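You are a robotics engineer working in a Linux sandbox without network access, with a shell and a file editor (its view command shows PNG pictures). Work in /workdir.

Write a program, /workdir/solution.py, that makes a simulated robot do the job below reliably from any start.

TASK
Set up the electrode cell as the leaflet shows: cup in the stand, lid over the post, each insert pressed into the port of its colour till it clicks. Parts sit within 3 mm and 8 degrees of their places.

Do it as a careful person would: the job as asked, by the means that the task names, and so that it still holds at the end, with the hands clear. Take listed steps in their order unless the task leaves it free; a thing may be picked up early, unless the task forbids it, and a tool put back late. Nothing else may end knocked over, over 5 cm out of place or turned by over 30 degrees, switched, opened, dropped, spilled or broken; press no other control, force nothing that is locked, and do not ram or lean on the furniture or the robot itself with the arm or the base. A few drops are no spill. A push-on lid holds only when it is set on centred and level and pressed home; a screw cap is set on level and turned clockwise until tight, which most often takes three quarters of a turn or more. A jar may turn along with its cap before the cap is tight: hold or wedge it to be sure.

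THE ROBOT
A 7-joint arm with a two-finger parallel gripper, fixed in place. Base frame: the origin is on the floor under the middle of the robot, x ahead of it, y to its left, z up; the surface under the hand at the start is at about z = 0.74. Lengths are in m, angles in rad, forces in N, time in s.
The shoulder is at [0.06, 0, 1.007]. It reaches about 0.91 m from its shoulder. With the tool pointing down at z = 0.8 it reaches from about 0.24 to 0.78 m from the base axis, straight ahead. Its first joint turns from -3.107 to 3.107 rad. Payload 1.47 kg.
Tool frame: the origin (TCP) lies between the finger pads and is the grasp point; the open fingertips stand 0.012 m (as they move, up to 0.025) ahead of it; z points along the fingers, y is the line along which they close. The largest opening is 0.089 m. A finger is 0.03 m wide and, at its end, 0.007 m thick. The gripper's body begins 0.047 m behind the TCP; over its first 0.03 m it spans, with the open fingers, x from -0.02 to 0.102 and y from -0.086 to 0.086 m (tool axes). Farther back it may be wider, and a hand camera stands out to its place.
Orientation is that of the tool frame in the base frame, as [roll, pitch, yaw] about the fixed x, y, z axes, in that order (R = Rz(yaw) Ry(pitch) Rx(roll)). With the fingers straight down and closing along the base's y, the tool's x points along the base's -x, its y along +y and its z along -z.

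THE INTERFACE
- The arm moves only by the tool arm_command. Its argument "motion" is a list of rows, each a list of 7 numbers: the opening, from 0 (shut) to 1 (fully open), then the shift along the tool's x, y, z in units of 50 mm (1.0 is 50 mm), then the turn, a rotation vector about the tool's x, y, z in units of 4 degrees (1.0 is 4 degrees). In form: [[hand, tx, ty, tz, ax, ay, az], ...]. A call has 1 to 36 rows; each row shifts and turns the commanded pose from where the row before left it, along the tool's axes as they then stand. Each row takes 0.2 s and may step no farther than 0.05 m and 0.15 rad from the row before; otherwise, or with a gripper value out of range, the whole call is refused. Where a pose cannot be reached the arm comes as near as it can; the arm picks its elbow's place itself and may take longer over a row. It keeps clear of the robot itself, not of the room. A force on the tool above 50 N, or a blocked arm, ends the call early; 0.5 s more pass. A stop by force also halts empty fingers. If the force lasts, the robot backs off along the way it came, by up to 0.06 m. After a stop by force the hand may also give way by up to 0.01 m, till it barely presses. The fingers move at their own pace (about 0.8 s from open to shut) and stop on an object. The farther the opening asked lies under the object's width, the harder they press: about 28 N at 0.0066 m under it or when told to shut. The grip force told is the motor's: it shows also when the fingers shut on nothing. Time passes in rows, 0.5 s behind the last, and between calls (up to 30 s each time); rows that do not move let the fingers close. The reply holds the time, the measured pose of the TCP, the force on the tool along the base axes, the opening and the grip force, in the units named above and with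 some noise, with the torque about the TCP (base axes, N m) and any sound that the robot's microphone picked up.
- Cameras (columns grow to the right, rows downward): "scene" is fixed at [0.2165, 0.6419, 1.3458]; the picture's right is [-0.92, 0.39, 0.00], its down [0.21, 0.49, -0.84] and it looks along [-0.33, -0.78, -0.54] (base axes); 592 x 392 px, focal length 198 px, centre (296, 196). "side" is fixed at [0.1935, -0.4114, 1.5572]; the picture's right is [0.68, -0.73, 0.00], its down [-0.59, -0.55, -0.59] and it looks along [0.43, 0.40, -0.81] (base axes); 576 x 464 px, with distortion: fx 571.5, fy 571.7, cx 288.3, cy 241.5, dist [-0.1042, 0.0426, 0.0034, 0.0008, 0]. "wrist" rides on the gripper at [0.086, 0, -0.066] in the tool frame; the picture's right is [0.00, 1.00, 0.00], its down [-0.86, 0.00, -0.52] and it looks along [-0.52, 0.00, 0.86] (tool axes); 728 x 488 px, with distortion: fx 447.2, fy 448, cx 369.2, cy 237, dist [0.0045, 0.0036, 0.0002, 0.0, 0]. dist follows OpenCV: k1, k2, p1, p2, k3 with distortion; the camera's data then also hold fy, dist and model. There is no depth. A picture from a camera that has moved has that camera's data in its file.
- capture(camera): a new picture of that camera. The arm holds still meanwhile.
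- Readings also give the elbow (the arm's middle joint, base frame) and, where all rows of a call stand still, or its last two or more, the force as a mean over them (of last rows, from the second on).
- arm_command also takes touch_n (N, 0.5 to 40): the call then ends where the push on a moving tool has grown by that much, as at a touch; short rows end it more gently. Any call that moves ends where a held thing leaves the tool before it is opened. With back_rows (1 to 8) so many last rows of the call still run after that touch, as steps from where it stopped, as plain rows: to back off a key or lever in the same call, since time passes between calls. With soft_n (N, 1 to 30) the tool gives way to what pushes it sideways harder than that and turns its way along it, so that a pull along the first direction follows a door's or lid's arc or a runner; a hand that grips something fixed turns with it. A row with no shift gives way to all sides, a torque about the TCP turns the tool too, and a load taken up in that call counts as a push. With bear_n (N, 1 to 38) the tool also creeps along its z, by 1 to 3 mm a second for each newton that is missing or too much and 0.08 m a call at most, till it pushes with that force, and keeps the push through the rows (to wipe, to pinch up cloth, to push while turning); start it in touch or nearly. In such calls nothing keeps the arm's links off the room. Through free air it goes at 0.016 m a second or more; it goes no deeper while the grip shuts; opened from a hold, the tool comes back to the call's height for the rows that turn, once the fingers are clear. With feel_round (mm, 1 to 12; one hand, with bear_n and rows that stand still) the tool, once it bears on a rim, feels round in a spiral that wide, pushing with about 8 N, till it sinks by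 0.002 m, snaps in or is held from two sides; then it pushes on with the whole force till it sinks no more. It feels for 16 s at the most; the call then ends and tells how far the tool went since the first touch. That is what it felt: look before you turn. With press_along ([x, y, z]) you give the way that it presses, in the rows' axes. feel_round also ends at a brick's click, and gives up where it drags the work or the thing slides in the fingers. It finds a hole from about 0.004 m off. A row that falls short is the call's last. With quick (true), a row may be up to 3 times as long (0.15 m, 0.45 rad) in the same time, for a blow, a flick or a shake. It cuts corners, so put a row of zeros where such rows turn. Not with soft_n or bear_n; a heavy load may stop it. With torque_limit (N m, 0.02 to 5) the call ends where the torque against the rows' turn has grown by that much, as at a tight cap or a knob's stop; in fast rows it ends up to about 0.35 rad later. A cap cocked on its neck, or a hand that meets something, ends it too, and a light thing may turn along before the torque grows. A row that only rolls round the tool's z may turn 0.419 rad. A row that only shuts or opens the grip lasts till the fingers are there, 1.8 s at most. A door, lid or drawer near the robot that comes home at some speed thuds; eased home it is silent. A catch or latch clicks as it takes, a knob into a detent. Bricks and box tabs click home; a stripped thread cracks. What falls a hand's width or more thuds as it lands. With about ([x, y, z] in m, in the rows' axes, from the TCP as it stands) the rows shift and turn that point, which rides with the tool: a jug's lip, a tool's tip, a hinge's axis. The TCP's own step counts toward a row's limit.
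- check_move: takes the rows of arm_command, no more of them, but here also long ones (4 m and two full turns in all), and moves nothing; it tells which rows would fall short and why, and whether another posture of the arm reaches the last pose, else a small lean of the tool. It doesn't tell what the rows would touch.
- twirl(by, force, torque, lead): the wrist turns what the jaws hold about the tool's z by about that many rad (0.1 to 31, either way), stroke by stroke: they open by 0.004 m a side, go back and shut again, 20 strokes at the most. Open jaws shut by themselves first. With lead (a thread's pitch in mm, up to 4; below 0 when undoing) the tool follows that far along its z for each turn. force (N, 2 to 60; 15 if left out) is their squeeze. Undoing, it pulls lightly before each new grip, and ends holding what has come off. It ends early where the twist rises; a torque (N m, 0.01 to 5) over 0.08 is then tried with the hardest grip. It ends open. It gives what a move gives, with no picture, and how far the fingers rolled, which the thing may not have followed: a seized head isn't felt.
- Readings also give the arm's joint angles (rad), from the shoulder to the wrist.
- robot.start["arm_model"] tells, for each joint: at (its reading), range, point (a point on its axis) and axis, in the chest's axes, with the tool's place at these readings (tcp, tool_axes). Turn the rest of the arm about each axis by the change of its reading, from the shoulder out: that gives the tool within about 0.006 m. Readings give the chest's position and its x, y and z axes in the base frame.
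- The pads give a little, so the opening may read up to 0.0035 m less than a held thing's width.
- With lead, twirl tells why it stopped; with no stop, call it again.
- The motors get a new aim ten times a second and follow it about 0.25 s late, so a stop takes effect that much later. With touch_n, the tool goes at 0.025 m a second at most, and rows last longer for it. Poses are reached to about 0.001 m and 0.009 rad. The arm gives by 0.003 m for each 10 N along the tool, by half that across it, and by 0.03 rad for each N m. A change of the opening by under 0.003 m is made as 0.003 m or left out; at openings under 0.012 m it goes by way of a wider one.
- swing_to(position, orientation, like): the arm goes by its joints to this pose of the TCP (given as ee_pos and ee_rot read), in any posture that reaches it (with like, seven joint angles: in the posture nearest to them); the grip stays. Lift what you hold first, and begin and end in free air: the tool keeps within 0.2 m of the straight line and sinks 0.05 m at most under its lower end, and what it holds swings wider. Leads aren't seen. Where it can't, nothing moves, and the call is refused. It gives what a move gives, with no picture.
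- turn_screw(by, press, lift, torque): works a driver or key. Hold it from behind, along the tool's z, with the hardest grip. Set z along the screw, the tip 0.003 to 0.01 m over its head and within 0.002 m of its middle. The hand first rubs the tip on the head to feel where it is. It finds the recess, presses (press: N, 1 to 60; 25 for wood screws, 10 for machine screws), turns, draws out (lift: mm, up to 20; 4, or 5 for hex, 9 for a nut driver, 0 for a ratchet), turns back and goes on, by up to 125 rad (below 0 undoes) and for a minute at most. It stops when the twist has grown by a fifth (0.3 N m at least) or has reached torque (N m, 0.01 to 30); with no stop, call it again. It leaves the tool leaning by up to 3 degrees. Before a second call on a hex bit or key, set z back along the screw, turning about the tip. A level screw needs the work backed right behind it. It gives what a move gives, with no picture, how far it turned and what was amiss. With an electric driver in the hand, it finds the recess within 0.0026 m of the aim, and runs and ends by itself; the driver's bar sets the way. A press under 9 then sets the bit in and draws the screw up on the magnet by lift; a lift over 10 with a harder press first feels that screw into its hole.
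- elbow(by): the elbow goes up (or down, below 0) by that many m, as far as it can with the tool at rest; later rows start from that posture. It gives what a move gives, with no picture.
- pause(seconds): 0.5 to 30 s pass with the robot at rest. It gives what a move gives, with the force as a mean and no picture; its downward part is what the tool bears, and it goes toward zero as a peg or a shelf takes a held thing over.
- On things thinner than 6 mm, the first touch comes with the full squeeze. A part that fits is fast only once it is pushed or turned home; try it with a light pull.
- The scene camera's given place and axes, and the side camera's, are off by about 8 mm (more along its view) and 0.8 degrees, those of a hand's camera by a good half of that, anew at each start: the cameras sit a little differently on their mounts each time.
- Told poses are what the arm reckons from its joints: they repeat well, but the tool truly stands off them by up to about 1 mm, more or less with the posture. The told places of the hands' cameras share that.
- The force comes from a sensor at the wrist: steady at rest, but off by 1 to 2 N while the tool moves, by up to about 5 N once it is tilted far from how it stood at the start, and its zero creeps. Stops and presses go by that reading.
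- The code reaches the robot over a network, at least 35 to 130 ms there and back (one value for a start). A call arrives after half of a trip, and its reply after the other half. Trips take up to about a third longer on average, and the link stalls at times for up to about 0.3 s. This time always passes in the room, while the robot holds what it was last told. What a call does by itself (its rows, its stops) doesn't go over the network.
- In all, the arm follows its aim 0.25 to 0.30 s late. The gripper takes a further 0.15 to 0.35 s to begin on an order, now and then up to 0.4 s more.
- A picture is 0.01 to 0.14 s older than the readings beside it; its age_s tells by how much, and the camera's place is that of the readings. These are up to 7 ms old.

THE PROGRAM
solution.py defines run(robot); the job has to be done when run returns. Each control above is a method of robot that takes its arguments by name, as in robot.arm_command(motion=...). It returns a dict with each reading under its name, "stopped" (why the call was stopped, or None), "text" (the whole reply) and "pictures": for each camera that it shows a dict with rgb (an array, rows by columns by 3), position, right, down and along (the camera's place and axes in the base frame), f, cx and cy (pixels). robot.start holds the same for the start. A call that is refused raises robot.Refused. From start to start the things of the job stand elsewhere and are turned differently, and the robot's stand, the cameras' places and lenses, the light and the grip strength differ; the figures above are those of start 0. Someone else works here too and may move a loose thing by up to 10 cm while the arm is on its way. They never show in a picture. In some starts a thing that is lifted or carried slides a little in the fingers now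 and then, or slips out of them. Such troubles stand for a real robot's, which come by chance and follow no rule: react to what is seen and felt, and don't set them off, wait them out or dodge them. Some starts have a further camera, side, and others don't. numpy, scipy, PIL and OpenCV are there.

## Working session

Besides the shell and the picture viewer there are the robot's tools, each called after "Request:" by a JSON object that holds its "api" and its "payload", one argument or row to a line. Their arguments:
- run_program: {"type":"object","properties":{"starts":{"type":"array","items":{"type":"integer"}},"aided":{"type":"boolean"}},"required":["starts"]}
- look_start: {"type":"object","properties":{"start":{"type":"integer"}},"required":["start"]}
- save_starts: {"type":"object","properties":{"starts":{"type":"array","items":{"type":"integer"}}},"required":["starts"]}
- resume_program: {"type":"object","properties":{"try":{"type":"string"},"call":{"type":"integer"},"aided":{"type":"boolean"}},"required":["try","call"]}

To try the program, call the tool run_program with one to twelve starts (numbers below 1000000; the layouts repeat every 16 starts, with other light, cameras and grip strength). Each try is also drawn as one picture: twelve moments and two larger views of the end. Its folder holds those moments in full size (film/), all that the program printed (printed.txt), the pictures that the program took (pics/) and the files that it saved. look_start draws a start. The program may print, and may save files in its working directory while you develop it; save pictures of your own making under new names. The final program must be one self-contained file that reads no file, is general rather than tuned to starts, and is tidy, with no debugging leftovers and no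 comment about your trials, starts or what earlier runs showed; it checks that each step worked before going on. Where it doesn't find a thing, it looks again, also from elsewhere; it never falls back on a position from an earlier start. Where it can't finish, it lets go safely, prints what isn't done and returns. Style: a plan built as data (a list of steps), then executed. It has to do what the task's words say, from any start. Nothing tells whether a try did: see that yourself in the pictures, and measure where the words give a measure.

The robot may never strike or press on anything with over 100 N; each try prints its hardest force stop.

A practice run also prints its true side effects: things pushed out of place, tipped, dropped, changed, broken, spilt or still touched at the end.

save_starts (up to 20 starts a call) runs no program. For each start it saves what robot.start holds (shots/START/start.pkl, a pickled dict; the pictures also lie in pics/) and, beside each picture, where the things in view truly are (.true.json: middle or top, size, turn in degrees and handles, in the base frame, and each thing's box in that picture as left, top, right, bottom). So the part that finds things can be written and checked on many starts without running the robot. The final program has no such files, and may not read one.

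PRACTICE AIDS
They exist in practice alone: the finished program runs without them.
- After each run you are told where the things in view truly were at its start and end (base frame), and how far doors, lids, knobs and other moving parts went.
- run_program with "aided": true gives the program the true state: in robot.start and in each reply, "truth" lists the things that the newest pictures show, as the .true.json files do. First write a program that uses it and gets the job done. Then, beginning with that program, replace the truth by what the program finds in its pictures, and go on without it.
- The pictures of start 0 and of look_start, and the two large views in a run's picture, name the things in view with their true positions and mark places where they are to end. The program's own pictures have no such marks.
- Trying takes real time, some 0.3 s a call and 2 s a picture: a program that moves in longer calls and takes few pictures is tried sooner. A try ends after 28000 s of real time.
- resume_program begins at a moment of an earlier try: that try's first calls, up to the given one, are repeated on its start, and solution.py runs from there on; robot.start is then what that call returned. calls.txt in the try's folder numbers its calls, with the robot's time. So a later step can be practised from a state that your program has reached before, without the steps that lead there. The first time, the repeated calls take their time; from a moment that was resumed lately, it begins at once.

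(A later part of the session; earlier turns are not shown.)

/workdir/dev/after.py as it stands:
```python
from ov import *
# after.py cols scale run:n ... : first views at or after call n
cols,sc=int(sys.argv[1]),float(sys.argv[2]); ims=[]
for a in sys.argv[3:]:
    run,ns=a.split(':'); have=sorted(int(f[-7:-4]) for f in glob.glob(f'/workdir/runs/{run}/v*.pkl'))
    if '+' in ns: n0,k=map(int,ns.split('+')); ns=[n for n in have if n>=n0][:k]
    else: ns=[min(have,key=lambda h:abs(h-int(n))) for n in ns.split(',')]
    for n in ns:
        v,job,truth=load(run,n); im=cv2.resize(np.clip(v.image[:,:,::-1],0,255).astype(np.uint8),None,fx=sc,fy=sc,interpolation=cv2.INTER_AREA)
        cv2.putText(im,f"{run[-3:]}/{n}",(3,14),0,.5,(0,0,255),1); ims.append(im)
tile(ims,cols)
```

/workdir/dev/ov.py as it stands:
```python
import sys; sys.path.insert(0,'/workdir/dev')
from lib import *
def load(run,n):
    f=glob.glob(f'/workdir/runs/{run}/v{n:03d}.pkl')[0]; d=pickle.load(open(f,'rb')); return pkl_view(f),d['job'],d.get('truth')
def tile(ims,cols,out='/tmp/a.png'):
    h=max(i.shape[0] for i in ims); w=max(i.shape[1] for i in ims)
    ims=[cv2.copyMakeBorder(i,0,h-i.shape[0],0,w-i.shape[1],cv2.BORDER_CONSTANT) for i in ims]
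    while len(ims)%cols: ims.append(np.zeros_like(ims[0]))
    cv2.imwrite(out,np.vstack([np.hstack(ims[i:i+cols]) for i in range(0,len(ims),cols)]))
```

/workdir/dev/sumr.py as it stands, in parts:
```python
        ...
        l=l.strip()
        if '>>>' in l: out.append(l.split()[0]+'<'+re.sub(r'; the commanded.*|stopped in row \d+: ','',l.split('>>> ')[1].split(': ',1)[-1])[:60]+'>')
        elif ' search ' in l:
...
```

```bash
cd /workdir; lg(){ awk -F'[#. ]+' -v a=$2 -v b=$3 '{n=$2+0} n>=a && n<=b' runs/$1/notes.txt | sed -e 's/the commanded.*//' -e 's/arm_c //' | cut -c1-${4:-200}; }; lg 020_start121 166 196 150; echo; lg 020_start112 236 246 150; cd dev; python3 after.py 4 0.5 020_start121:170+8 020_start112:237+4
```

```text
  .166 t296.8 3  p[0.396, 0.2409, 0.8301] F[-0.06, -0.12, -0.54] w0.0297 g0.1 j7 -1.854 
  .167 t298.6 6  p[0.3955, 0.2412, 0.967] F[-0.08, -0.41, -0.15] w0.0297 g0.2 j7 -1.792 
  .168 t304.6 27  p[0.4002, 0.2352, 0.9637] F[0.08, -0.29, -0.52] w0.0297 g0.0 j7 1.417 
  .169 t311.7 32 ['touch_n=8'] p[0.4008, 0.2354, 0.8162] F[0.04, -0.13, -0.13] w0.0297 g0.0 j7 1.529 
  .170 t312.9 3  p[0.4001, 0.2364, 0.8188] F[0.01, -0.23, -0.29] w0.0297 g0.0 j7 1.543 
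#171 track yellow [378.6 260.9 748.8] h-51.5 z[0.623 -0.782] s0.26/85 [378.9 260.6 749.2] h-51.6 z[0.622 -0.783] s0.26/86
#171 search yellow [386.3 266.7 746.9] h-51.6 z[0.621 -0.784] s0.93/85
#171 approach ['yellow'] (6.46 4.73 -1.85) 1.039 [406.6 241.1 767.0] h128.4 z[0.011 -0.013] (0.30 1.55 0.49) 0
  .172 t314.4 3  p[0.4065, 0.2408, 0.817] F[-0.05, -0.25, -0.31] w0.0297 g0.0 j7 1.587 
#173 track yellow [386.4 266.6 746.9] h-51.5 z[0.622 -0.782] s0.96/85 [386.4 266.6 746.8] h-51.5 z[0.622 -0.782] s0.96/85
#173 approach ['yellow'] (0.12 0.38 0.34) 0.753 [406.6 241.2 767.3] h128.5 z[0.018 -0.022] (0.30 1.58 0.49) 0
  .174 t315.8 3  p[0.4061, 0.2414, 0.8173] F[0.19, -0.24, -0.19] w0.0297 g0.2 j7 1.611 
  .175 t320.4 24 ['touch_n=3'] p[0.4068, 0.2409, 0.7653] F[0.3, 0.1, 0.1] w0.0297 g0.0 j7 1.707 {'stopped in row 19': 'the force on the tool changed b
#175 floor yellow True -0.781 (0.30 0.10 0.10)
  .176 t321.6 3  p[0.4067, 0.2412, 0.7664] F[-0.07, -0.16, -0.33] w0.0297 g0.1 j7 1.705 
  .177 t323.4 3  p[0.4068, 0.2412, 0.7664] F[-0.06, -0.21, -0.37] w0.0 g22.7 j7 1.705 
  .178 t325.3 3  p[0.4062, 0.2421, 0.7662] F[0.01, -0.18, -0.35] w0.03 g0.0 j7 1.709 
  .179 t326.7 4  p[0.4057, 0.2412, 0.8172] F[-0.26, -0.28, -0.13] w0.03 g0.1 j7 1.611 
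#179 >>> yellow insert in its port: the fingers did not close on the yellow
  .180 t328.0 3  p[0.4058, 0.2413, 0.8171] F[-0.06, -0.16, -0.38] w0.03 g0.1 j7 1.611 
  .181 t329.2 3  p[0.4068, 0.2417, 0.817] F[-0.07, -0.25, -0.49] w0.03 g0.2 j7 1.613 
#182 track yellow [386.4 266.6 746.1] h-51.5 z[0.622 -0.782] s0.00/85 [386.4 266.6 746.1] h-51.5 z[0.622 -0.782] s0.00/85
#182 search yellow [324.0 317.9 748.1] h-49.0 z[0.656 -0.755] s0.94/83
#182 approach ['yellow'] (-73.21 65.22 1.00) 2.596 [333.6 306.9 768.0] h131.0 z[0.014 -0.016] (0.31 1.75 0.48) 0.000
  .183 t331.4 6  p[0.4063, 0.2419, 0.9655] F[-0.26, -0.24, -0.02] w0.03 g0.1 j7 1.48 
  .184 t333.1 5  p[0.3338, 0.3072, 0.965] F[-0.36, 0.1, -0.53] w0.03 g0.0 j7 1.623 
  .185 t340.1 32 ['touch_n=8'] p[0.334, 0.3065, 0.8181] F[0.07, -0.15, -0.34] w0.03 g0.1 j7 1.785 
#186 track yellow [323.5 318.9 747.3] h-49.1 z[0.655 -0.755] s0.94/85 [323.5 318.9 747.4] h-49.1 z[0.654 -0.755] s0.94/85
#186 approach ['yellow'] (-1.08 1.57 -0.79) 0.536 [332.9 308.1 767.3] h130.9 z[0.021 -0.024] (0.31 1.78 0.48) 0.000
  .187 t341.6 3  p[0.3331, 0.3079, 0.8168] F[0.04, -0.22, -0.34] w0.03 g0.1 j7 1.812 
  .188 t346.1 24 ['touch_n=3'] p[0.3332, 0.3084, 0.7655] F[0.2, 0.0, 0.5] w0.03 g0.0 j7 1.943 {'stopped in row 19': 'the force on the tool changed by 
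#188 floor yellow True -0.541 (0.20 0.000 0.50)
  .189 t347.3 3  p[0.3332, 0.3081, 0.7665] F[0.08, -0.23, -0.19] w0.03 g0.0 j7 1.941 
  .190 t349.1 3  p[0.3332, 0.3081, 0.7665] F[0.12, -0.14, -0.18] w0.0129 g28.2 j7 1.943 
  .191 t351.2 7  p[0.3327, 0.3082, 0.8072] F[-0.08, -0.17, -0.38] w0.0129 g28.4 j7 1.834 
  .192 t353.0 6  p[0.3331, 0.3077, 0.906] F[-0.21, -0.23, -0.14] w0.0129 g28.0 j7 1.676 
  .193 t354.9 6  p[0.3892, 0.2494, 0.9054] F[0.12, -0.02, -0.33] w0.0129 g27.5 j7 1.484 
  .194 t360.7 26 ['touch_n=8'] p[0.3894, 0.2493, 0.7853] F[-0.09, -0.08, -0.26] w0.0129 g28.0 j7 1.625 
  .195 t363.1 13 ['touch_n=3'] p[0.3892, 0.25, 0.7662] F[0.4, 0.0, 0.1] w0.0129 g28.3 j7 1.663 {'stopped in row 9': 'the force on the tool changed by 
#195 set down yellow (-0.09 0.55 0.53) (0.31 1.54 0.47)
  .196 t364.4 3  p[0.3893, 0.2499, 0.7662] F[0.09, -0.17, 0.08] w0.0129 g27.6 j7 1.663 

  .236 t436.9 32 ['touch_n=8'] p[0.3688, 0.2892, 0.8185] F[0.34, 0.31, 0.9] w0.0296 g0.0 j7 1.388 
#237 track yellow [344.0 311.1 748.4] h-41.8 z[0.746 -0.666] s0.22/85 [342.3 309.0 747.8] h-46.9 z[0.683 -0.730] s0.44/86
#237 search yellow [341.3 306.9 748.3] h-41.8 z[0.745 -0.666] s0.95/85
#237 approach ['yellow'] (-3.25 -4.01 0.18) 1.377 [365.5 285.2 768.7] h138.2 z[0.019 -0.017] (0.31 1.54 0.48) 0
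  .238 t438.3 3  p[0.3652, 0.2864, 0.8186] F[0.57, 0.13, 0.7] w0.0296 g0.0 j7 1.443 
  .239 t442.8 24 ['touch_n=3'] p[0.3654, 0.286, 0.7659] F[0.5, -0.6, 1.5] w0.0296 g0.1 j7 1.278 {'stopped in row 20': 'the force on the tool changed b
#239 floor yellow True -1.529 (0.50 -0.60 1.50)
  .240 t444.0 3  p[0.3653, 0.2861, 0.7668] F[0.13, 0.25, 0.85] w0.0296 g0.1 j7 1.279 
  .241 t445.8 3  p[0.3653, 0.2861, 0.7668] F[0.11, 0.25, 0.81] w0.0128 g27.9 j7 1.279 
  .242 t447.8 7  p[0.3649, 0.2858, 0.807] F[0.21, 0.06, 0.54] w0.0128 g27.5 j7 1.405 
#243 slid? [340.9 307.1 787.7] h-42.0 z[0.743 -0.668] s0.83/35 [341.2 306.8 788.0] h-42.0 z[0.743 -0.668] s0.83/35
#243 hold yellow moved (-0.78 -0.30 -0.37) (-0.038 0.039 0.000) [-32.5 0.3 18.5] h180.0 z[1.000 -0.001] s0.83/35
  .244 t450.4 9  p[0.3651, 0.2856, 0.9727] F[0.09, 0.11, 1.01] w0.0128 g28.3 j7 1.651 
  .245 t453.8 20  p[0.4984, 0.0419, 1.0265] F[0.0, 0.3, 0.9] w0.0 g22.7 j7 -0.215 {'heard': 'thud', 'stopped in row 14': 'the held thing left the tool
#245 >>> yellow insert in its port: the hand was stopped on its way: stopped in row 14: the held thing left the tool; 
  .246 t455.2 4  p[0.4984, 0.0419, 1.0663] F[0.33, 0.51, 1.29] w0.0 g22.5 j7 -0.166 
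```

View /tmp/a.png

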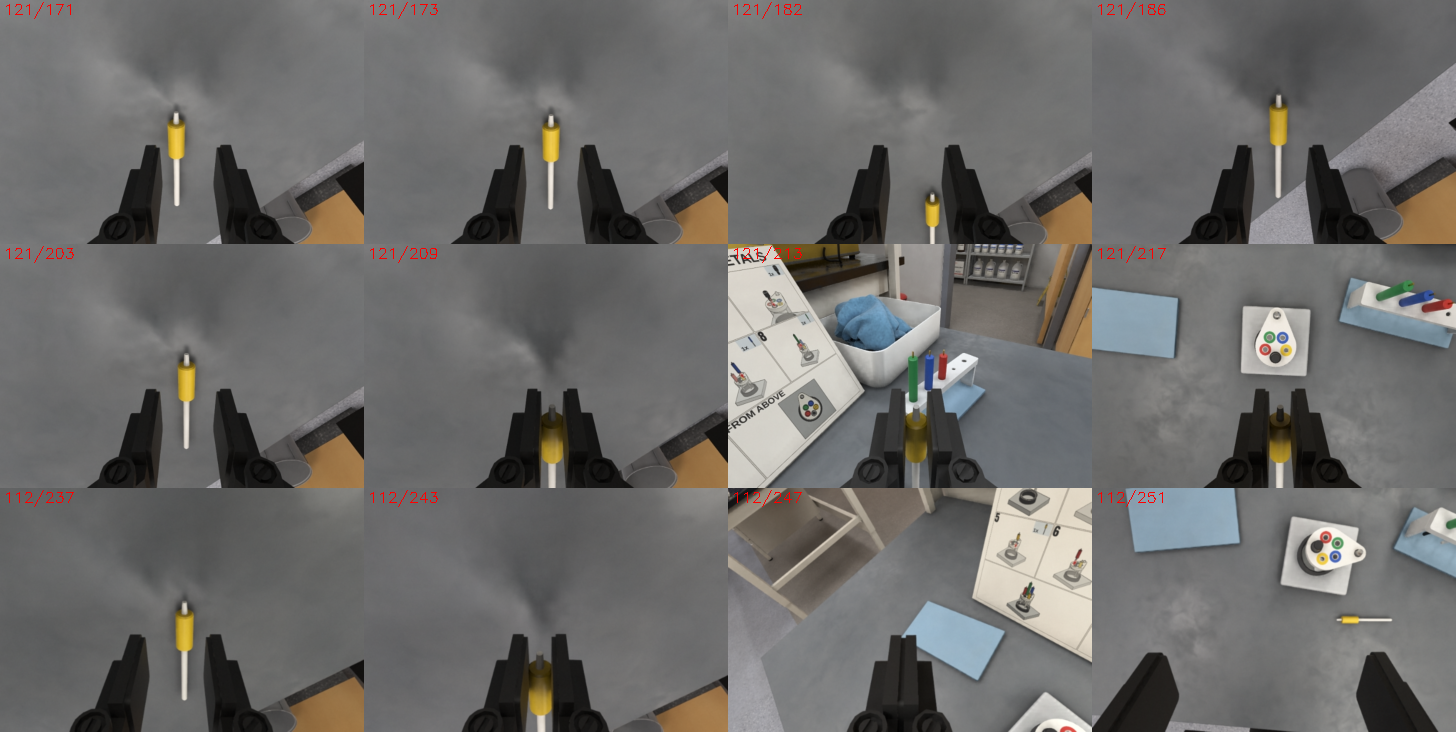

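```bash
cd /workdir; ls; wc -l src/*; cat dev/ed.py; cat src/4_job.py
```

```text
__pycache__
dev
old
pics
runs
shots
solution.py
src
start0
  178 src/1_geometry.py
  486 src/2_vision.py
  195 src/3_arm.py
  723 src/4_job.py
   65 src/9_dev.py
 1647 total
G,V,A,J=['/workdir/src/1_geometry.py','/workdir/src/2_vision.py','/workdir/src/3_arm.py','/workdir/src/4_job.py']
def sub(f,*pairs):
    s=open(f).read()
    for a,b in pairs:
        assert s.count(a)==1,(f,a,s.count(a))
        s=s.replace(a,b)
    open(f,'w').write(s)
def between(f,a,b,new):
    s=open(f).read(); i=s.index(a); j=s.index(b,i); open(f,'w').write(s[:i]+new+s[j:])


# ---------------------------------------------------------------- how each part is handled
# body: convex sets of points; rest_z: the height of its origin where it is kept; width: as
# the jaws read it; opening: the jaws round it; top, floor: the fingers take it between these
# heights, as deep as one of depths; twists: the ways the jaws may face, None for any; lift:
# what draws it clear; hovers: the heights over its seat from which the aim is checked.

Part = namedtuple("Part", "body rest_z width opening top floor depths twists lift hovers",
                  defaults=[None] * 8)
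ALL_ROUND = np.arange(24) * np.pi / 12
LEANS = (0, 0.15, 0.3, 0.45, 0.6, -0.15, -0.3)
PRESS_OPENING, PRESS_FORCE = 0.006, 44


def plate_points():
    side = np.linspace(-PLATE_HALF, PLATE_HALF, 12)
    return box(side, side + PLATE_SHIFT, (0,))


def insert_part(insert):
    body = [rod(HEAD_RADIUS, 0, insert.head), rod(0.002, insert.head, insert.head + insert.pin),
            rod(insert.stem_radius, -insert.stem, 0)]
    return Part(body, BENCH_Z + RACK_HEIGHT, 0.013, 0.021, insert.head, 0.002, (0.020, 0.016, 0.012, 0.009),
                None, insert.stem + 0.015, (insert.stem + 0.008,))


PARTS = {
    "stand": Part([plate_points(), rod(RING_OUTER, 0, RING_HEIGHT), rod(POST_RADIUS, 0, POST_HEIGHT, POST_OFFSET * Y)],
                  BENCH_Z + PLATE_HEIGHT),
    "cup": Part([rod(CUP_RADIUS, -CUP_HEIGHT, 0)], BENCH_Z + BOARD_HEIGHT + CUP_HEIGHT,
                0.055, 0.072, 0, -0.045, (0.024,), None, 0.04, (0.11, 0.033)),
    "lid": Part([np.vstack([rod(LID_RADIUS, -LID_HEIGHT, 0), rod(TAB_RADIUS, -LID_FLANGE, 0, POST_OFFSET * Y)])],
                BENCH_Z + BOARD_HEIGHT + LID_HEIGHT, 0.058, 0.072, 0, -0.0165, (0.015, 0.012, 0.010, 0.008),
                [side + off for side in (np.pi / 2, -np.pi / 2) for off in (0, 0.2, -0.2, 0.38, -0.38)],
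                0.04, (0.035,)),
    **{colour: insert_part(insert) for colour, insert in INSERTS.items()},
}

# A fallen part is first carried to a free spot, then taken again there and turned with the hand.
# middle, end: where along it the fingertips go for the one and the other; lean: of the hand before
# the turn; gap: from the fingertips to the floor; swing: the turn after which it is let go.
Rescue = namedtuple("Rescue", "middle end lean gap opening swing")
RESCUES = {
    "cup": Rescue(-0.035, -0.025, -0.35, 0.013, 0.08, np.pi / 2),
    "lid": Rescue(0, -0.011, -0.45, 0.001, 0.076, 1.85),
    **{colour: Rescue(part.head / 2, part.head + 0.003, 0, 0.001, 0.03, None) for colour, part in INSERTS.items()},
}


def grips_of(part):
    """Each way to hold a part, as the tool's pose in the part's frame, with a cost."""
    fingers, grips = np.array(finger_boxes(part.width)), []
    for twist, lean, depth in itertools.product(part.twists or (0,), LEANS, part.depths):
        axes = hand_axes(twist, lean)
        behind = fingertip(part.width) - depth / 2 * np.cos(lean)
        grip = pose((part.top - depth / 2) * UP - behind * axes[:, 2], axes)
        if lowest(grip, fingers) >= part.floor:
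            askew = abs(np.cos(twist)) if part.twists else 0
            grips.append((grip, 2 * abs(lean) + askew + 0.35 * (part.depths[0] / depth - 1) ** 2))
    return grips


def grip_on_fallen(name, along, axes):
    """The tool's pose in a fallen part's frame, fingertips that far along it and just over the floor."""
    width = PARTS[name].width
    tool = pose(along * X - (fingertip(width) - 0.005) * axes[:, 2], axes)
    return inverse(lying(name)) @ shifted(tool, (RESCUES[name].gap - lowest(tool, np.array(finger_boxes(width)))) * UP)


def presses_of(insert):
    """Each way to set the fingertips on an insert's head, astride its pin; leaning, they use a corner."""
    presses = []
    for lean in (0, 0.15, 0.3, 0.45):
        axes = hand_axes(0, lean)
        touch = np.array([-0.013 * (lean > 0), 0, fingertip(PRESS_OPENING)])
        presses.append((pose(insert.head * UP - axes @ touch, axes), 3 * lean))
    return presses


def facings(name, frame, grip):
    """The tool poses of a grip on a part in this pose: all round it, if it is round."""
    return [frame @ spun(spin) @ grip for spin in ((0,) if PARTS[name].twists else ALL_ROUND)]


def hides(points, target, eye):
    """Whether any of these points, well above the target, lies by the line of sight to it."""
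    offsets = points[points[:, 2] > target[2] + 0.012] - target
    return bool((np.linalg.norm(np.cross(offsets, unit(eye - target)), axis=1) < 0.007).any())


def penalty(share):
    """The cost of using up this share of a margin."""
    return max(share, 0) ** 2 + 20 * max(share - 1, 0)


def cheapest(options, near):
    """The tool pose of least cost, with some liking for one that is turned as near is."""
    def total(option):
        angle = angle_between(option[0], near)
        return option[1] + 0.05 * angle + min(angle, 0.1)

    return min(options, key=total)[0]


def is_sideways(tool):
    return tool[2, 2] > -0.7


# ---------------------------------------------------------------- what is known of the parts

# Places on the bench to look at when a part is missing: x, y and the camera's yaw.
LOOKOUTS = [(0.62, 0.33, 0), (0.66, 0.07, 0), (0.65, -0.19, 0), (0.70, -0.32, 0.9), (0.72, 0.0, 1.2), (0.68, 0.3, -1.2),
            (0.52, 0.48, -0.9), (0.38, 0.3, -1.2), (0.42, 0.05, 0), (0.4, -0.2, 1.2), (0.48, -0.42, 0)]
# The yaws and leans from which a part's last place is looked at.
SIDES = [(0, 0.45), (1.3, -0.1), (2.5, -0.1), (-1.3, -0.1), (-2.5, -0.1)]
ABOVE_ALL = BENCH_Z + 0.2


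class Bench:
    """Keeps track of the parts by the wrist camera, and moves the hand among them."""

    def __init__(self, robot):
        self.arm = Arm(robot)
        self.where, self.fell, self.seated = {}, {}, []
        self.rack, self.refuted, self.blocked, self.glimpses = np.zeros((0, 3)), [], [], []
        self.held = self.grasp = self.hold = None
        self.felt = False

    def body(self, name):
        frame = self.arm.tool @ self.hold if name == self.held else self.where[name]
        return [carry(frame, points) for points in PARTS[name].body]

    def outline(self, name):
        if name == "stand":
            return partial(stand_outline, empty="cup" not in self.seated)
        if name == "lid":
            return partial(lid_outline, filled=self.seated)
        return cup_outline if name == "cup" else partial(head_outline, name)

    def seat(self, name):
        """The pose in which a part belongs."""
        if name in INSERTS:
            return self.where["lid"] @ port(name)
        stand = self.where["stand"]
        if name == "cup":
            return pose(carry(stand, CUP_HEIGHT * UP))
        place = np.array([*self.where["cup"][:2, 3], stand[2, 3] + CUP_HEIGHT + LID_FLANGE])
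        post = carry(stand, POST_OFFSET * Y) - place
        return shifted(spun(np.arctan2(-post[0], post[1])), place)

    def opening_for(self, name):
        """How far the jaws open round a part: wider round an insert that has dropped back and may sway."""
        if has_fallen(self.where[name]):
            return RESCUES[name].opening
        return PARTS[name].opening + 0.016 * (name in INSERTS and name in self.fell)

    def riders(self, name):
        """The seated parts that stand on this one."""
        if name == "stand":
            return self.seated
        return self.seated[self.seated.index(name) + 1:] if name in self.seated and name not in INSERTS else []

    # ---- seeing

    def unhidden(self, name, view):
        """The view without the pixels in which a held or seated part stands before this one."""
        bodies = [points for rider in self.riders(name) if rider != "cup" for points in self.body(rider)[:2]]
        return view.behind(bodies + (self.body(self.held) if self.held else []))

    def track(self, name, view):
        """Fits a part near where it was last seen."""
        if name not in self.where:
            return None
        outline, slack = self.outline(name), 0.9
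        spread = {"stand": UPRIGHT, "cup": ROUND, "lid": FREE}.get(name, STANDING)
        if has_fallen(self.where[name]):
            outline, spread, slack = partial(fallen_outline, name), {"cup": ROLLED, "lid": FREE}.get(name, LYING), 1.8
        sightings = [fit([view], outline, self.where[name], spread, reaches, slack=slack)
                     for reaches in ((3, 2, 2), (9, 5, 3, 2))]
        note("track", name, *sightings)
        return best_of(sightings, 0.55, {"stand": 60, "lid": 100}.get(name, 35))

    def find_lying_cup(self, view, floor):
        """Glass is easily mistaken: the cup on its side counts once it shows in the same pose from two places."""
        glimpses = glimpse_lying_cups(view.behind(self.body("lid")), floor)
        agreed = [seen for seen in glimpses for camera, frame in self.glimpses
                  if distance(camera, view.camera) > 0.05 and distance(frame, seen.frame) < 0.008
                  and angle_between(frame, seen.frame) < 0.2]
        self.glimpses += [(view.camera, seen.frame) for seen in glimpses]
        return best_of(agreed, 0, 0)

    def search(self, name, view):
        """Looks for a part anywhere in the picture; one that has been lost may be at its seat or lie fallen."""
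        finder = {"stand": partial(find_stand, outline=self.outline("stand")), "cup": find_cup,
                  "lid": find_lid}.get(name) or partial(find_standing, colour=name)
        chances = [(finder, PARTS[name].rest_z)]
        if name in self.fell and name != "stand":
            chances.append((finder, self.seat(name)[2, 3]))
            if name in INSERTS:
                floors = [BENCH_Z + 0.002] + [z for _, z in chances]
                chances.insert(1, (partial(finder, spread=SWAYING), PARTS[name].rest_z))
                chances += [(partial(find_lying, colour=name), z) for z in floors]
            else:
                chances.append((self.find_lying_cup if name == "cup" else find_upturned_lid, BENCH_Z + 0.003))
        elif name in INSERTS and "lid" in self.where:
            view = view.behind(self.body("lid"))
        for find, z in chances:
            seen = find(view, z)
            if seen and not any(other == name and distance(seen.frame, frame) < 0.015 for other, frame in self.refuted):
                return seen
        return None

    def sight(self, name, view):
        """Looks for a part in one picture and notes where it is; tells whether it was there."""
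        seen = self.track(name, self.unhidden(name, view))
        if name in self.seated:
            if not seen and self.sight("stand", view):
                seen = self.track(name, self.unhidden(name, view))
        elif not seen or seen.support < 0.8:
            found = self.search(name, self.unhidden(name, view))
            seen = best_of(filter(None, [seen, found]), 0.65, 0) or found
            note("search", name, seen)
        if not seen:
            return False
        for rider in self.riders(name) if name != "cup" else []:
            self.where[rider] = seen.frame @ inverse(self.where[name]) @ self.where[rider]
        self.where[name] = seen.frame
        return True

    def look_at(self, x, y, yaw, lean=0.45):
        """A picture of this place on the bench, from high above all things."""
        arm = self.arm
        if arm.is_wound() and self.bottom(arm.tool)[2] > ABOVE_ALL - 0.02:
            arm.unwind()
        with suppress(OutOfReach):
            self.travel(self.raised(arm.viewpoint(np.array([x, y, BENCH_Z]), yaw, lean, 0.42), ABOVE_ALL))
        if not self.held and arm.opening < 0.06:
            arm.grip(FULL_OPENING)
        return arm.look()

    def locate(self, name):
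        """Finds a part round its last place, else anywhere on the bench. Gives the view."""
        place = self.where.get(name, self.fell.get(name))
        last = [] if place is None else [(*place[:2, 3], *angles) for angles in SIDES]
        for lookout in last + LOOKOUTS:
            view = self.look_at(*lookout)
            if self.sight(name, view):
                return view
        self.refuted.clear()
        if name in self.where:
            self.fell[name] = place
        raise Trouble(f"the {name} was not found")

    def measure_hold(self, view):
        """Sees how the held part sits in the fingers: as it was grasped, unless it has plainly slid or swung."""
        name, tool = self.held, self.arm.tool
        if not self.still_holding():
            raise Trouble(f"the {name} has left the fingers")
        if name in INSERTS:
            place = (tool @ self.hold)[:3, 3]
            view = view.behind([self.body(other)[0] for other in self.riders("lid")
                                if (self.where[other][:3, 3] - place) @ tool[:3, 0] > 0])
        outline = partial(insert_outline, name) if name in INSERTS else self.outline(name)
        firm, loose = {"cup": (ROUND, ROUND), "lid": (FREE, FREE)}.get(name, (HELD, SLID))
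        grasped = tool @ self.grasp
        seen = fit([view], outline, grasped, firm, (4, 2, 2), slack=1.6)
        slid = [shifted(grasped, -fall * UP) for fall in ([0] if self.felt else np.arange(-0.006, 0.018, 0.0015))]
        swung = [turned_about(guess, carry(tool, 0.015 * UP), pitch * tool[:3, 1])
                 for guess in slid[::4] for pitch in np.arange(-0.5, 0.51, 0.05)]
        for lead, guesses, spread, reaches in ((0.1, slid, firm, (3, 2, 2)),
                                               (0.12 if self.felt else 0.28, swung, loose, (7, 4, 2))):
            if seen.support < min(1 - lead, 0.85):
                other = max((fit([view], outline, guess, spread, reaches, slack=1.6) for guess in guesses),
                            key=lambda s: s.support)
                note("slid?", seen, other)
                if other.support > max(seen.support + lead, 0.65):
                    seen, self.grasp = other, inverse(tool) @ other.frame
        note("hold", name, "moved", *_change(tool @ self.hold, seen.frame), seen._replace(frame=inverse(tool) @ seen.frame))
        if seen.support > 0.55:
            self.hold = inverse(tool) @ seen.frame

    def still_holding(self):
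        if self.held and self.arm.opening < PARTS[self.held].width - 0.005:
            self.lose(self.held)
        return self.held is not None

    def lose(self, name):
        self.fell[name], self.held = self.arm.tool, None
        del self.where[name]
< truncated lines 316-425 >
...].min() - 0.11)
        place = np.array([max(x, 0.33), np.interp(x, (0.33, 0.46), (0.33, 0.15)), BENCH_Z])
        return shifted(spun(self.arm.bearing(place) - np.pi / 2), place)

    def at_work_spot(self, name):
        off = inverse(self.work_spot(name)) @ self.where[name] @ inverse(lying(name))
        return np.linalg.norm(off[:2, 3]) < 0.07 and abs(off[2, 3]) < 0.012 and angle_between(off, np.eye(4)) < 0.5

    def approach(self, names, ways, back, known=False):
        """Brings the hand to back() short of the best of ways(), till a last look confirms that pose.

        What the hand hides from there is looked at from above instead; known tells that this was done.
        """
        arm, name = self.arm, names[0]
        goal = cheapest(ways(), arm.aim)
        for _ in range(8):
            fallen = has_fallen(self.where[name])
            self.travel(shifted(goal, back()), ABOVE_ALL * fallen)
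            view = arm.look()
            if self.held:
                self.measure_hold(view)
            if not self.sight(name, view) and not known:
                view, known = self.locate(name), True
            for other in names[1:]:
                self.sight(other, view)
            goal = cheapest(ways(), goal)
            hover = shifted(goal, back())
            note("approach", names, 1000 * (hover - arm.tool)[:3, 3], np.degrees(angle_between(hover, arm.tool)), goal, arm.posture(goal), min(c for _, c in ways()))
            near, aligned = (0.006, 0.08) if name in self.fell and not self.held else (0.003, 0.03)
            if distance(hover, arm.tool) < near and angle_between(hover, arm.tool) < aligned:
                arm.move(hover)
                return goal
        raise Trouble(f"the {name} is seen in ever other places")


# ---------------------------------------------------------------- the job

# Views of the lid for calibration: yaw, lean, range and how far beside the lid the camera aims.
CALIBRATION_VIEWS = [(0, 0.3, 0.3, 0.13), (1.3, 0.65, 0.23, 0), (2.2, -0.2, 0.24, 0), (0, 0.6, 0.23, 0),
                     (0, 0.05, 0.22, 0), (-2.2, -0.2, 0.24, 0), (-1.3, 0.65, 0.23, 0), (0, 0.3, 0.3, -0.13)]
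# Where a part is tried in turn when it does not go in: ahead of its seat and aside, as the jaws face.
TRIED_OFFSETS = [0 * X, 0 * X, *(0.0025 * spoke(np.radians([0, 180, 60, 240, 120, 300]))), 0.005 * X, -0.005 * X]


class Job(Bench):
    """The actions on the parts."""

    def __init__(self, robot):
        super().__init__(robot)
        self.clicked = []

    # ---- handling

    def pick(self, name):
        arm, part = self.arm, PARTS[name]
        if name in INSERTS and name not in self.where:
            arm.move(shifted(arm.aim, 0.04 * UP))
            self.sight(name, arm.look())
        if name not in self.where:
            self.locate(name)

        def back():
            return 0.05 * (UP if has_fallen(self.where[name]) else self.where[name][:3, 2])

        arm.grip(self.opening_for(name))
        goal = self.approach([name], partial(self.ways_to_pick, name), back)
        hover, fallen, opening = shifted(goal, back()), has_fallen(self.where[name]), self.opening_for(name)
        if abs(arm.opening - opening) > 0.003:
            arm.grip(opening)
        if not (self.feel_for_floor(name, goal) if fallen and name != "cup" else not arm.feel_to(goal, 4)):
            self.blocked.append(goal)
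            arm.go(hover)
            raise Trouble(f"the hand met something on its way to the {name}")
        arm.grip(0)
        if abs(arm.opening - part.width) > 0.004:
            self.blocked.append(goal)
            self.refuted.append((name, self.where[name]))
            arm.grip(opening)
            arm.go(hover)
            raise Trouble(f"the fingers did not close on the {name}")
        hold = inverse(arm.tool) @ self.where[name]
        if not part.twists:
            across, along = np.copysign(1, hold[1, 1]) * Y, unit(hold[:3, 2] * (1, 0, 1))
            hold[:3, :3] = np.column_stack([np.cross(across, along), across, along])
        hold[1, 3] = 0
        self.held, self.grasp, self.hold, self.felt = name, hold, hold, False
        arm.go(shifted(arm.aim, (0.04 if fallen else part.lift) * UP), 0.01)
        if not fallen or name in INSERTS and self.at_work_spot(name):
            self.measure_hold(arm.look())

    def feel_for_floor(self, name, goal):
        """Sets the open fingertips on what a fallen part lies on and backs off; tells whether that was near."""
        arm, rescue = self.arm, RESCUES[name]
        closing = fingertip(PARTS[name].width) - fingertip(arm.opening)
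        met = arm.feel_to(shifted(goal, -0.015 * UP), 3, 0.003)
        rise = (rescue.gap + closing * -goal[2, 2]) * met
        off = arm.tool[2, 3] + rise - goal[2, 3]
        note("floor", name, met, 1000 * off, arm.force)
        if off > 0.012:
            return False
        self.where[name] = shifted(self.where[name], off * UP)
        arm.move(shifted(arm.aim, rise * UP))
        return True

    def let_go(self, opening, away):
        """Takes the load off the held part, opens and draws away from it."""
        arm, name = self.arm, self.held
        arm.move(shifted(arm.aim, (arm.tool[2, 3] - arm.aim[2, 3]) * UP))
        in_port = name in INSERTS and name in self.seated
        self.where[name], self.held = self.seat(name) if in_port else arm.tool @ self.hold, None
        arm.grip(opening)
        arm.go(shifted(arm.aim, away), 0.01)

    def set_down(self, frame, opening):
        """Sets the held part on the bench, turned as this frame."""
        goal = frame @ inverse(self.hold)
        goal = shifted(goal, (BENCH_Z - self.bottom(goal)[2]) * UP)
        self.travel(shifted(goal, 0.02 * UP), ABOVE_ALL - 0.06)
        self.arm.feel_to(shifted(goal, -0.012 * UP), 3, 0.003)
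        note("set down", self.held, 1000 * (self.arm.tool - goal)[:3, 3], self.arm.posture(goal))
        self.let_go(opening, -0.06 * goal[:3, 2])

    def fetch(self, name):
        """Takes a part so that it can go into its place; one that has fallen is righted first."""
        for _ in range(6):
            if self.held != name:
                self.pick(name)
            if not has_fallen(self.where[name]):
                return
            spot, rescue = self.work_spot(name), RESCUES[name]
            if not self.at_work_spot(name):
                self.set_down(spot @ lying(name), rescue.opening)
            elif name in INSERTS:
                return
            else:
                self.set_down(spot @ pose(rotation=turn(-rescue.swing * Y)) @ lying(name), FULL_OPENING)
                self.lose(name)
        raise Trouble(f"the {name} could not be righted")

    def lower(self, goal):
        """Lowers the held part toward its seat; tells whether it came to rest there."""
        arm, rest, clicks = self.arm, self.arm.force, self.arm.clicks
        for _ in range(4):
            met = arm.feel_to(shifted(arm.aim, (goal[2, 3] - 0.015 - arm.aim[2, 3]) * UP), 3.5, 0.003)
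            before = arm.tool
            note("lower", 1000 * (arm.tool - goal)[:3, 3], met)
            if met:
                arm.press(rest, 8, 0.003)
            note("lower", 1000 * (arm.tool - goal)[:3, 3], arm.force - rest)
            if not met or arm.clicks > clicks or before[2, 3] - arm.tool[2, 3] < 0.002:
                break
        return met and arm.tool[2, 3] - goal[2, 3] < (0.008 if self.held in INSERTS else 0.004)

    def take_touch(self):
        """An insert's tip has met the lid beside its port: that tells how far down it sits in the fingers."""
        frame = self.arm.tool @ self.hold
        gap = carry(frame, -INSERTS[self.held].stem * UP)[2] - self.where["lid"][2, 3]
        note("touch", gap * 1000)
        if abs(gap) < 0.012:
            self.grasp = self.hold = inverse(self.arm.tool) @ shifted(frame, -gap * UP)
            self.felt = True

    def place(self, name):
        arm, part, bases = self.arm, PARTS[name], {"cup": ["stand"], "lid": ["stand", "cup"]}.get(name, ["lid"])
        for number, offset in enumerate(TRIED_OFFSETS):
            for height in part.hovers[-1:] if number else part.hovers:
                goal = self.approach(bases, partial(self.ways_to_place, name), lambda: height * UP, number > 0)
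            goal = shifted(goal, turn(heading(goal) * UP) @ offset)
            hover, clicks = shifted(goal, height * UP), arm.clicks
            if offset.any():
                arm.move(hover)
            if self.lower(goal):
                self.seated.append(name)
                self.clicked += [name] * (arm.clicks > clicks)
                return self.let_go(part.opening, 0.05 * UP)
            if name in INSERTS:
                self.take_touch()
            arm.go(hover, 0.01)
        raise Trouble(f"the {name} does not go into its place")

    def in_place(self, name):
        """Looks whether the cup or the lid sits as it should."""
        view = self.arm.look()
        seen = self.sight(name, view if self.sight("stand", view) else self.locate("stand"))
        off = inverse(self.seat(name)) @ self.where[name]
        note("in place", name, seen, *_change(np.eye(4), off))
        square = tilt(off) < 0.13 if name == "cup" else tilt(off) < 0.08 and abs(heading(off)) < 0.1
        return seen and square and np.linalg.norm(off[:3, 3]) < 0.003

    def take_stock(self, views):
        for name in PARTS:
            seen = best_of(filter(None, [self.search(name, view) for view in views]), 0, 0)
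            note("stock", name, seen)
            if seen:
                self.where[name] = seen.frame

    def calibrate_camera(self):
        arm, views, lids, told = self.arm, [], [], self.arm.mount.seat
        for yaw, lean, range_, beside in CALIBRATION_VIEWS:
            point = self.where["lid"][:3, 3]
            self.travel(arm.viewpoint(point + beside * spoke(arm.bearing(point) + np.pi / 2), yaw, lean, range_))
            view = arm.look()
            if self.sight("lid", view):
                views.append(view)
                lids.append(self.where["lid"])
        seen = calibrate(views, lids) if len(views) >= 6 else None
        note("mount", inverse(told) @ arm.mount.seat, seen)
        if not seen or seen.support < 0.6:
            arm.mount.seat = told
            raise Trouble("the views of the lid do not agree")
        return seen.frame

    # ---- the steps

    def get_bearings(self):
        """Finds all parts and, on the lid, how the camera sits on the hand."""
        self.arm.raise_elbow()
        views = [self.look_at(*lookout) for lookout in LOOKOUTS[:3]]
        self.take_stock(views)
        if "lid" not in self.where:
            self.locate("lid")
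        lid = self.calibrate_camera()
        self.take_stock(views)
        self.where["lid"] = lid
        for name in PARTS:
            if name not in self.where:
                self.locate(name)
        first, last = self.where["black"][:3, 3], self.where["green"][:3, 3]
        steps = box(np.linspace(-0.17, 1.17, 20), (-0.1, 0, 0.1), (0,))
        self.rack = first - 0.01 * UP + steps @ np.array([last - first, np.cross(UP, last - first), UP])

    def put(self, name):
        """Puts a part in its place."""
        if name not in self.seated:
            self.fetch(name)
            self.place(name)
        if name not in INSERTS and not self.in_place(name):
            self.seated.remove(name)
            self.lose(name)
            raise Trouble(f"the {name} does not sit as it should")

    def press_home(self, colour):
        """Presses a seated insert with the fingertips till it clicks."""
        arm = self.arm
        self.put(colour)
        if colour in self.clicked:
            return
        arm.grip(PRESS_OPENING)
        goal = self.approach(["lid"], partial(self.ways_to_press, colour), lambda: 0.035 * UP)
        hover, rest, clicks = shifted(goal, 0.035 * UP), arm.force, arm.clicks
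        met = arm.feel_to(shifted(goal, -0.005 * UP), 3.5, 0.003)
        note("press", colour, 1000 * (arm.tool - goal)[:3, 3], met)
        if met and arm.tool[2, 3] - goal[2, 3] < 0.008:
            arm.press(rest, PRESS_FORCE, 0.01)
        note("press", colour, 1000 * (arm.tool - goal)[:3, 3], arm.force - rest, arm.clicks - clicks)
        arm.go(hover, 0.01)
        if not met:
            self.seated.remove(colour)
            self.lose(colour)
        if arm.clicks == clicks:
            raise Trouble(f"the {colour} insert did not click")
        self.clicked.append(colour)

    def withdraw(self):
        """Takes the hand clear and has a last look at the cell."""
        self.arm.grip(FULL_OPENING)
        self.look_at(*self.where["stand"][:2, 3], 0)
        if not self.in_place("lid"):
            raise Trouble("the lid is not seen in its place")

    # ---- after trouble

    def regroup(self, trouble):
        self.still_holding()
        if isinstance(trouble, OutOfReach):
            with suppress(Trouble):
                self.arm.go(self.raised(self.arm.aim, ABOVE_ALL))
            if self.bottom(self.arm.tool)[2] > ABOVE_ALL - 0.02:
                self.arm.unwind()

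    def give_up(self):
        """Sets a held part down, where it was taken from or else on the bench, and takes the hand clear."""
        arm, name = self.arm, self.held
        if self.still_holding():
            part, frame = PARTS[name], self.where[name]
            if has_fallen(frame):
                self.set_down(self.work_spot(name) @ lying(name), RESCUES[name].opening)
            else:
                tools = facings(name, frame, inverse(self.hold))
                goal = cheapest(self.rated(tools, part.opening, part.lift, name), arm.aim)
                self.travel(shifted(goal, part.lift * UP))
                arm.feel_to(shifted(goal, -0.015 * UP), 3.5, 0.003)
                self.let_go(part.opening, 0.05 * UP)
        arm.go(self.raised(arm.aim, ABOVE_ALL))


Step = namedtuple("Step", "goal action arguments")
PLAN = [
    Step("parts found and camera calibrated", Job.get_bearings, ()),
    Step("cup in the stand", Job.put, ("cup",)),
    Step("lid over the post", Job.put, ("lid",)),
    *[step for colour in INSERTS for step in (Step(f"{colour} insert in its port", Job.put, (colour,)),
                                              Step(f"{colour} insert clicked home", Job.press_home, (colour,)))],
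    Step("hand clear and cell checked", Job.withdraw, ()),
]
TRIES = 8


def run(robot):
    job = Job(robot)
    for number, step in enumerate(PLAN):
        for _ in range(TRIES):
            try:
                step.action(job, *step.arguments)
                print(f"done: {step.goal}")
                break
            except Trouble as trouble:
                print(f"{step.goal}: {trouble}")
                job.regroup(trouble)
        else:
            print("not done: " + "; ".join(left.goal for left in PLAN[number:]))
            with suppress(Trouble):
                job.give_up()
            return
```

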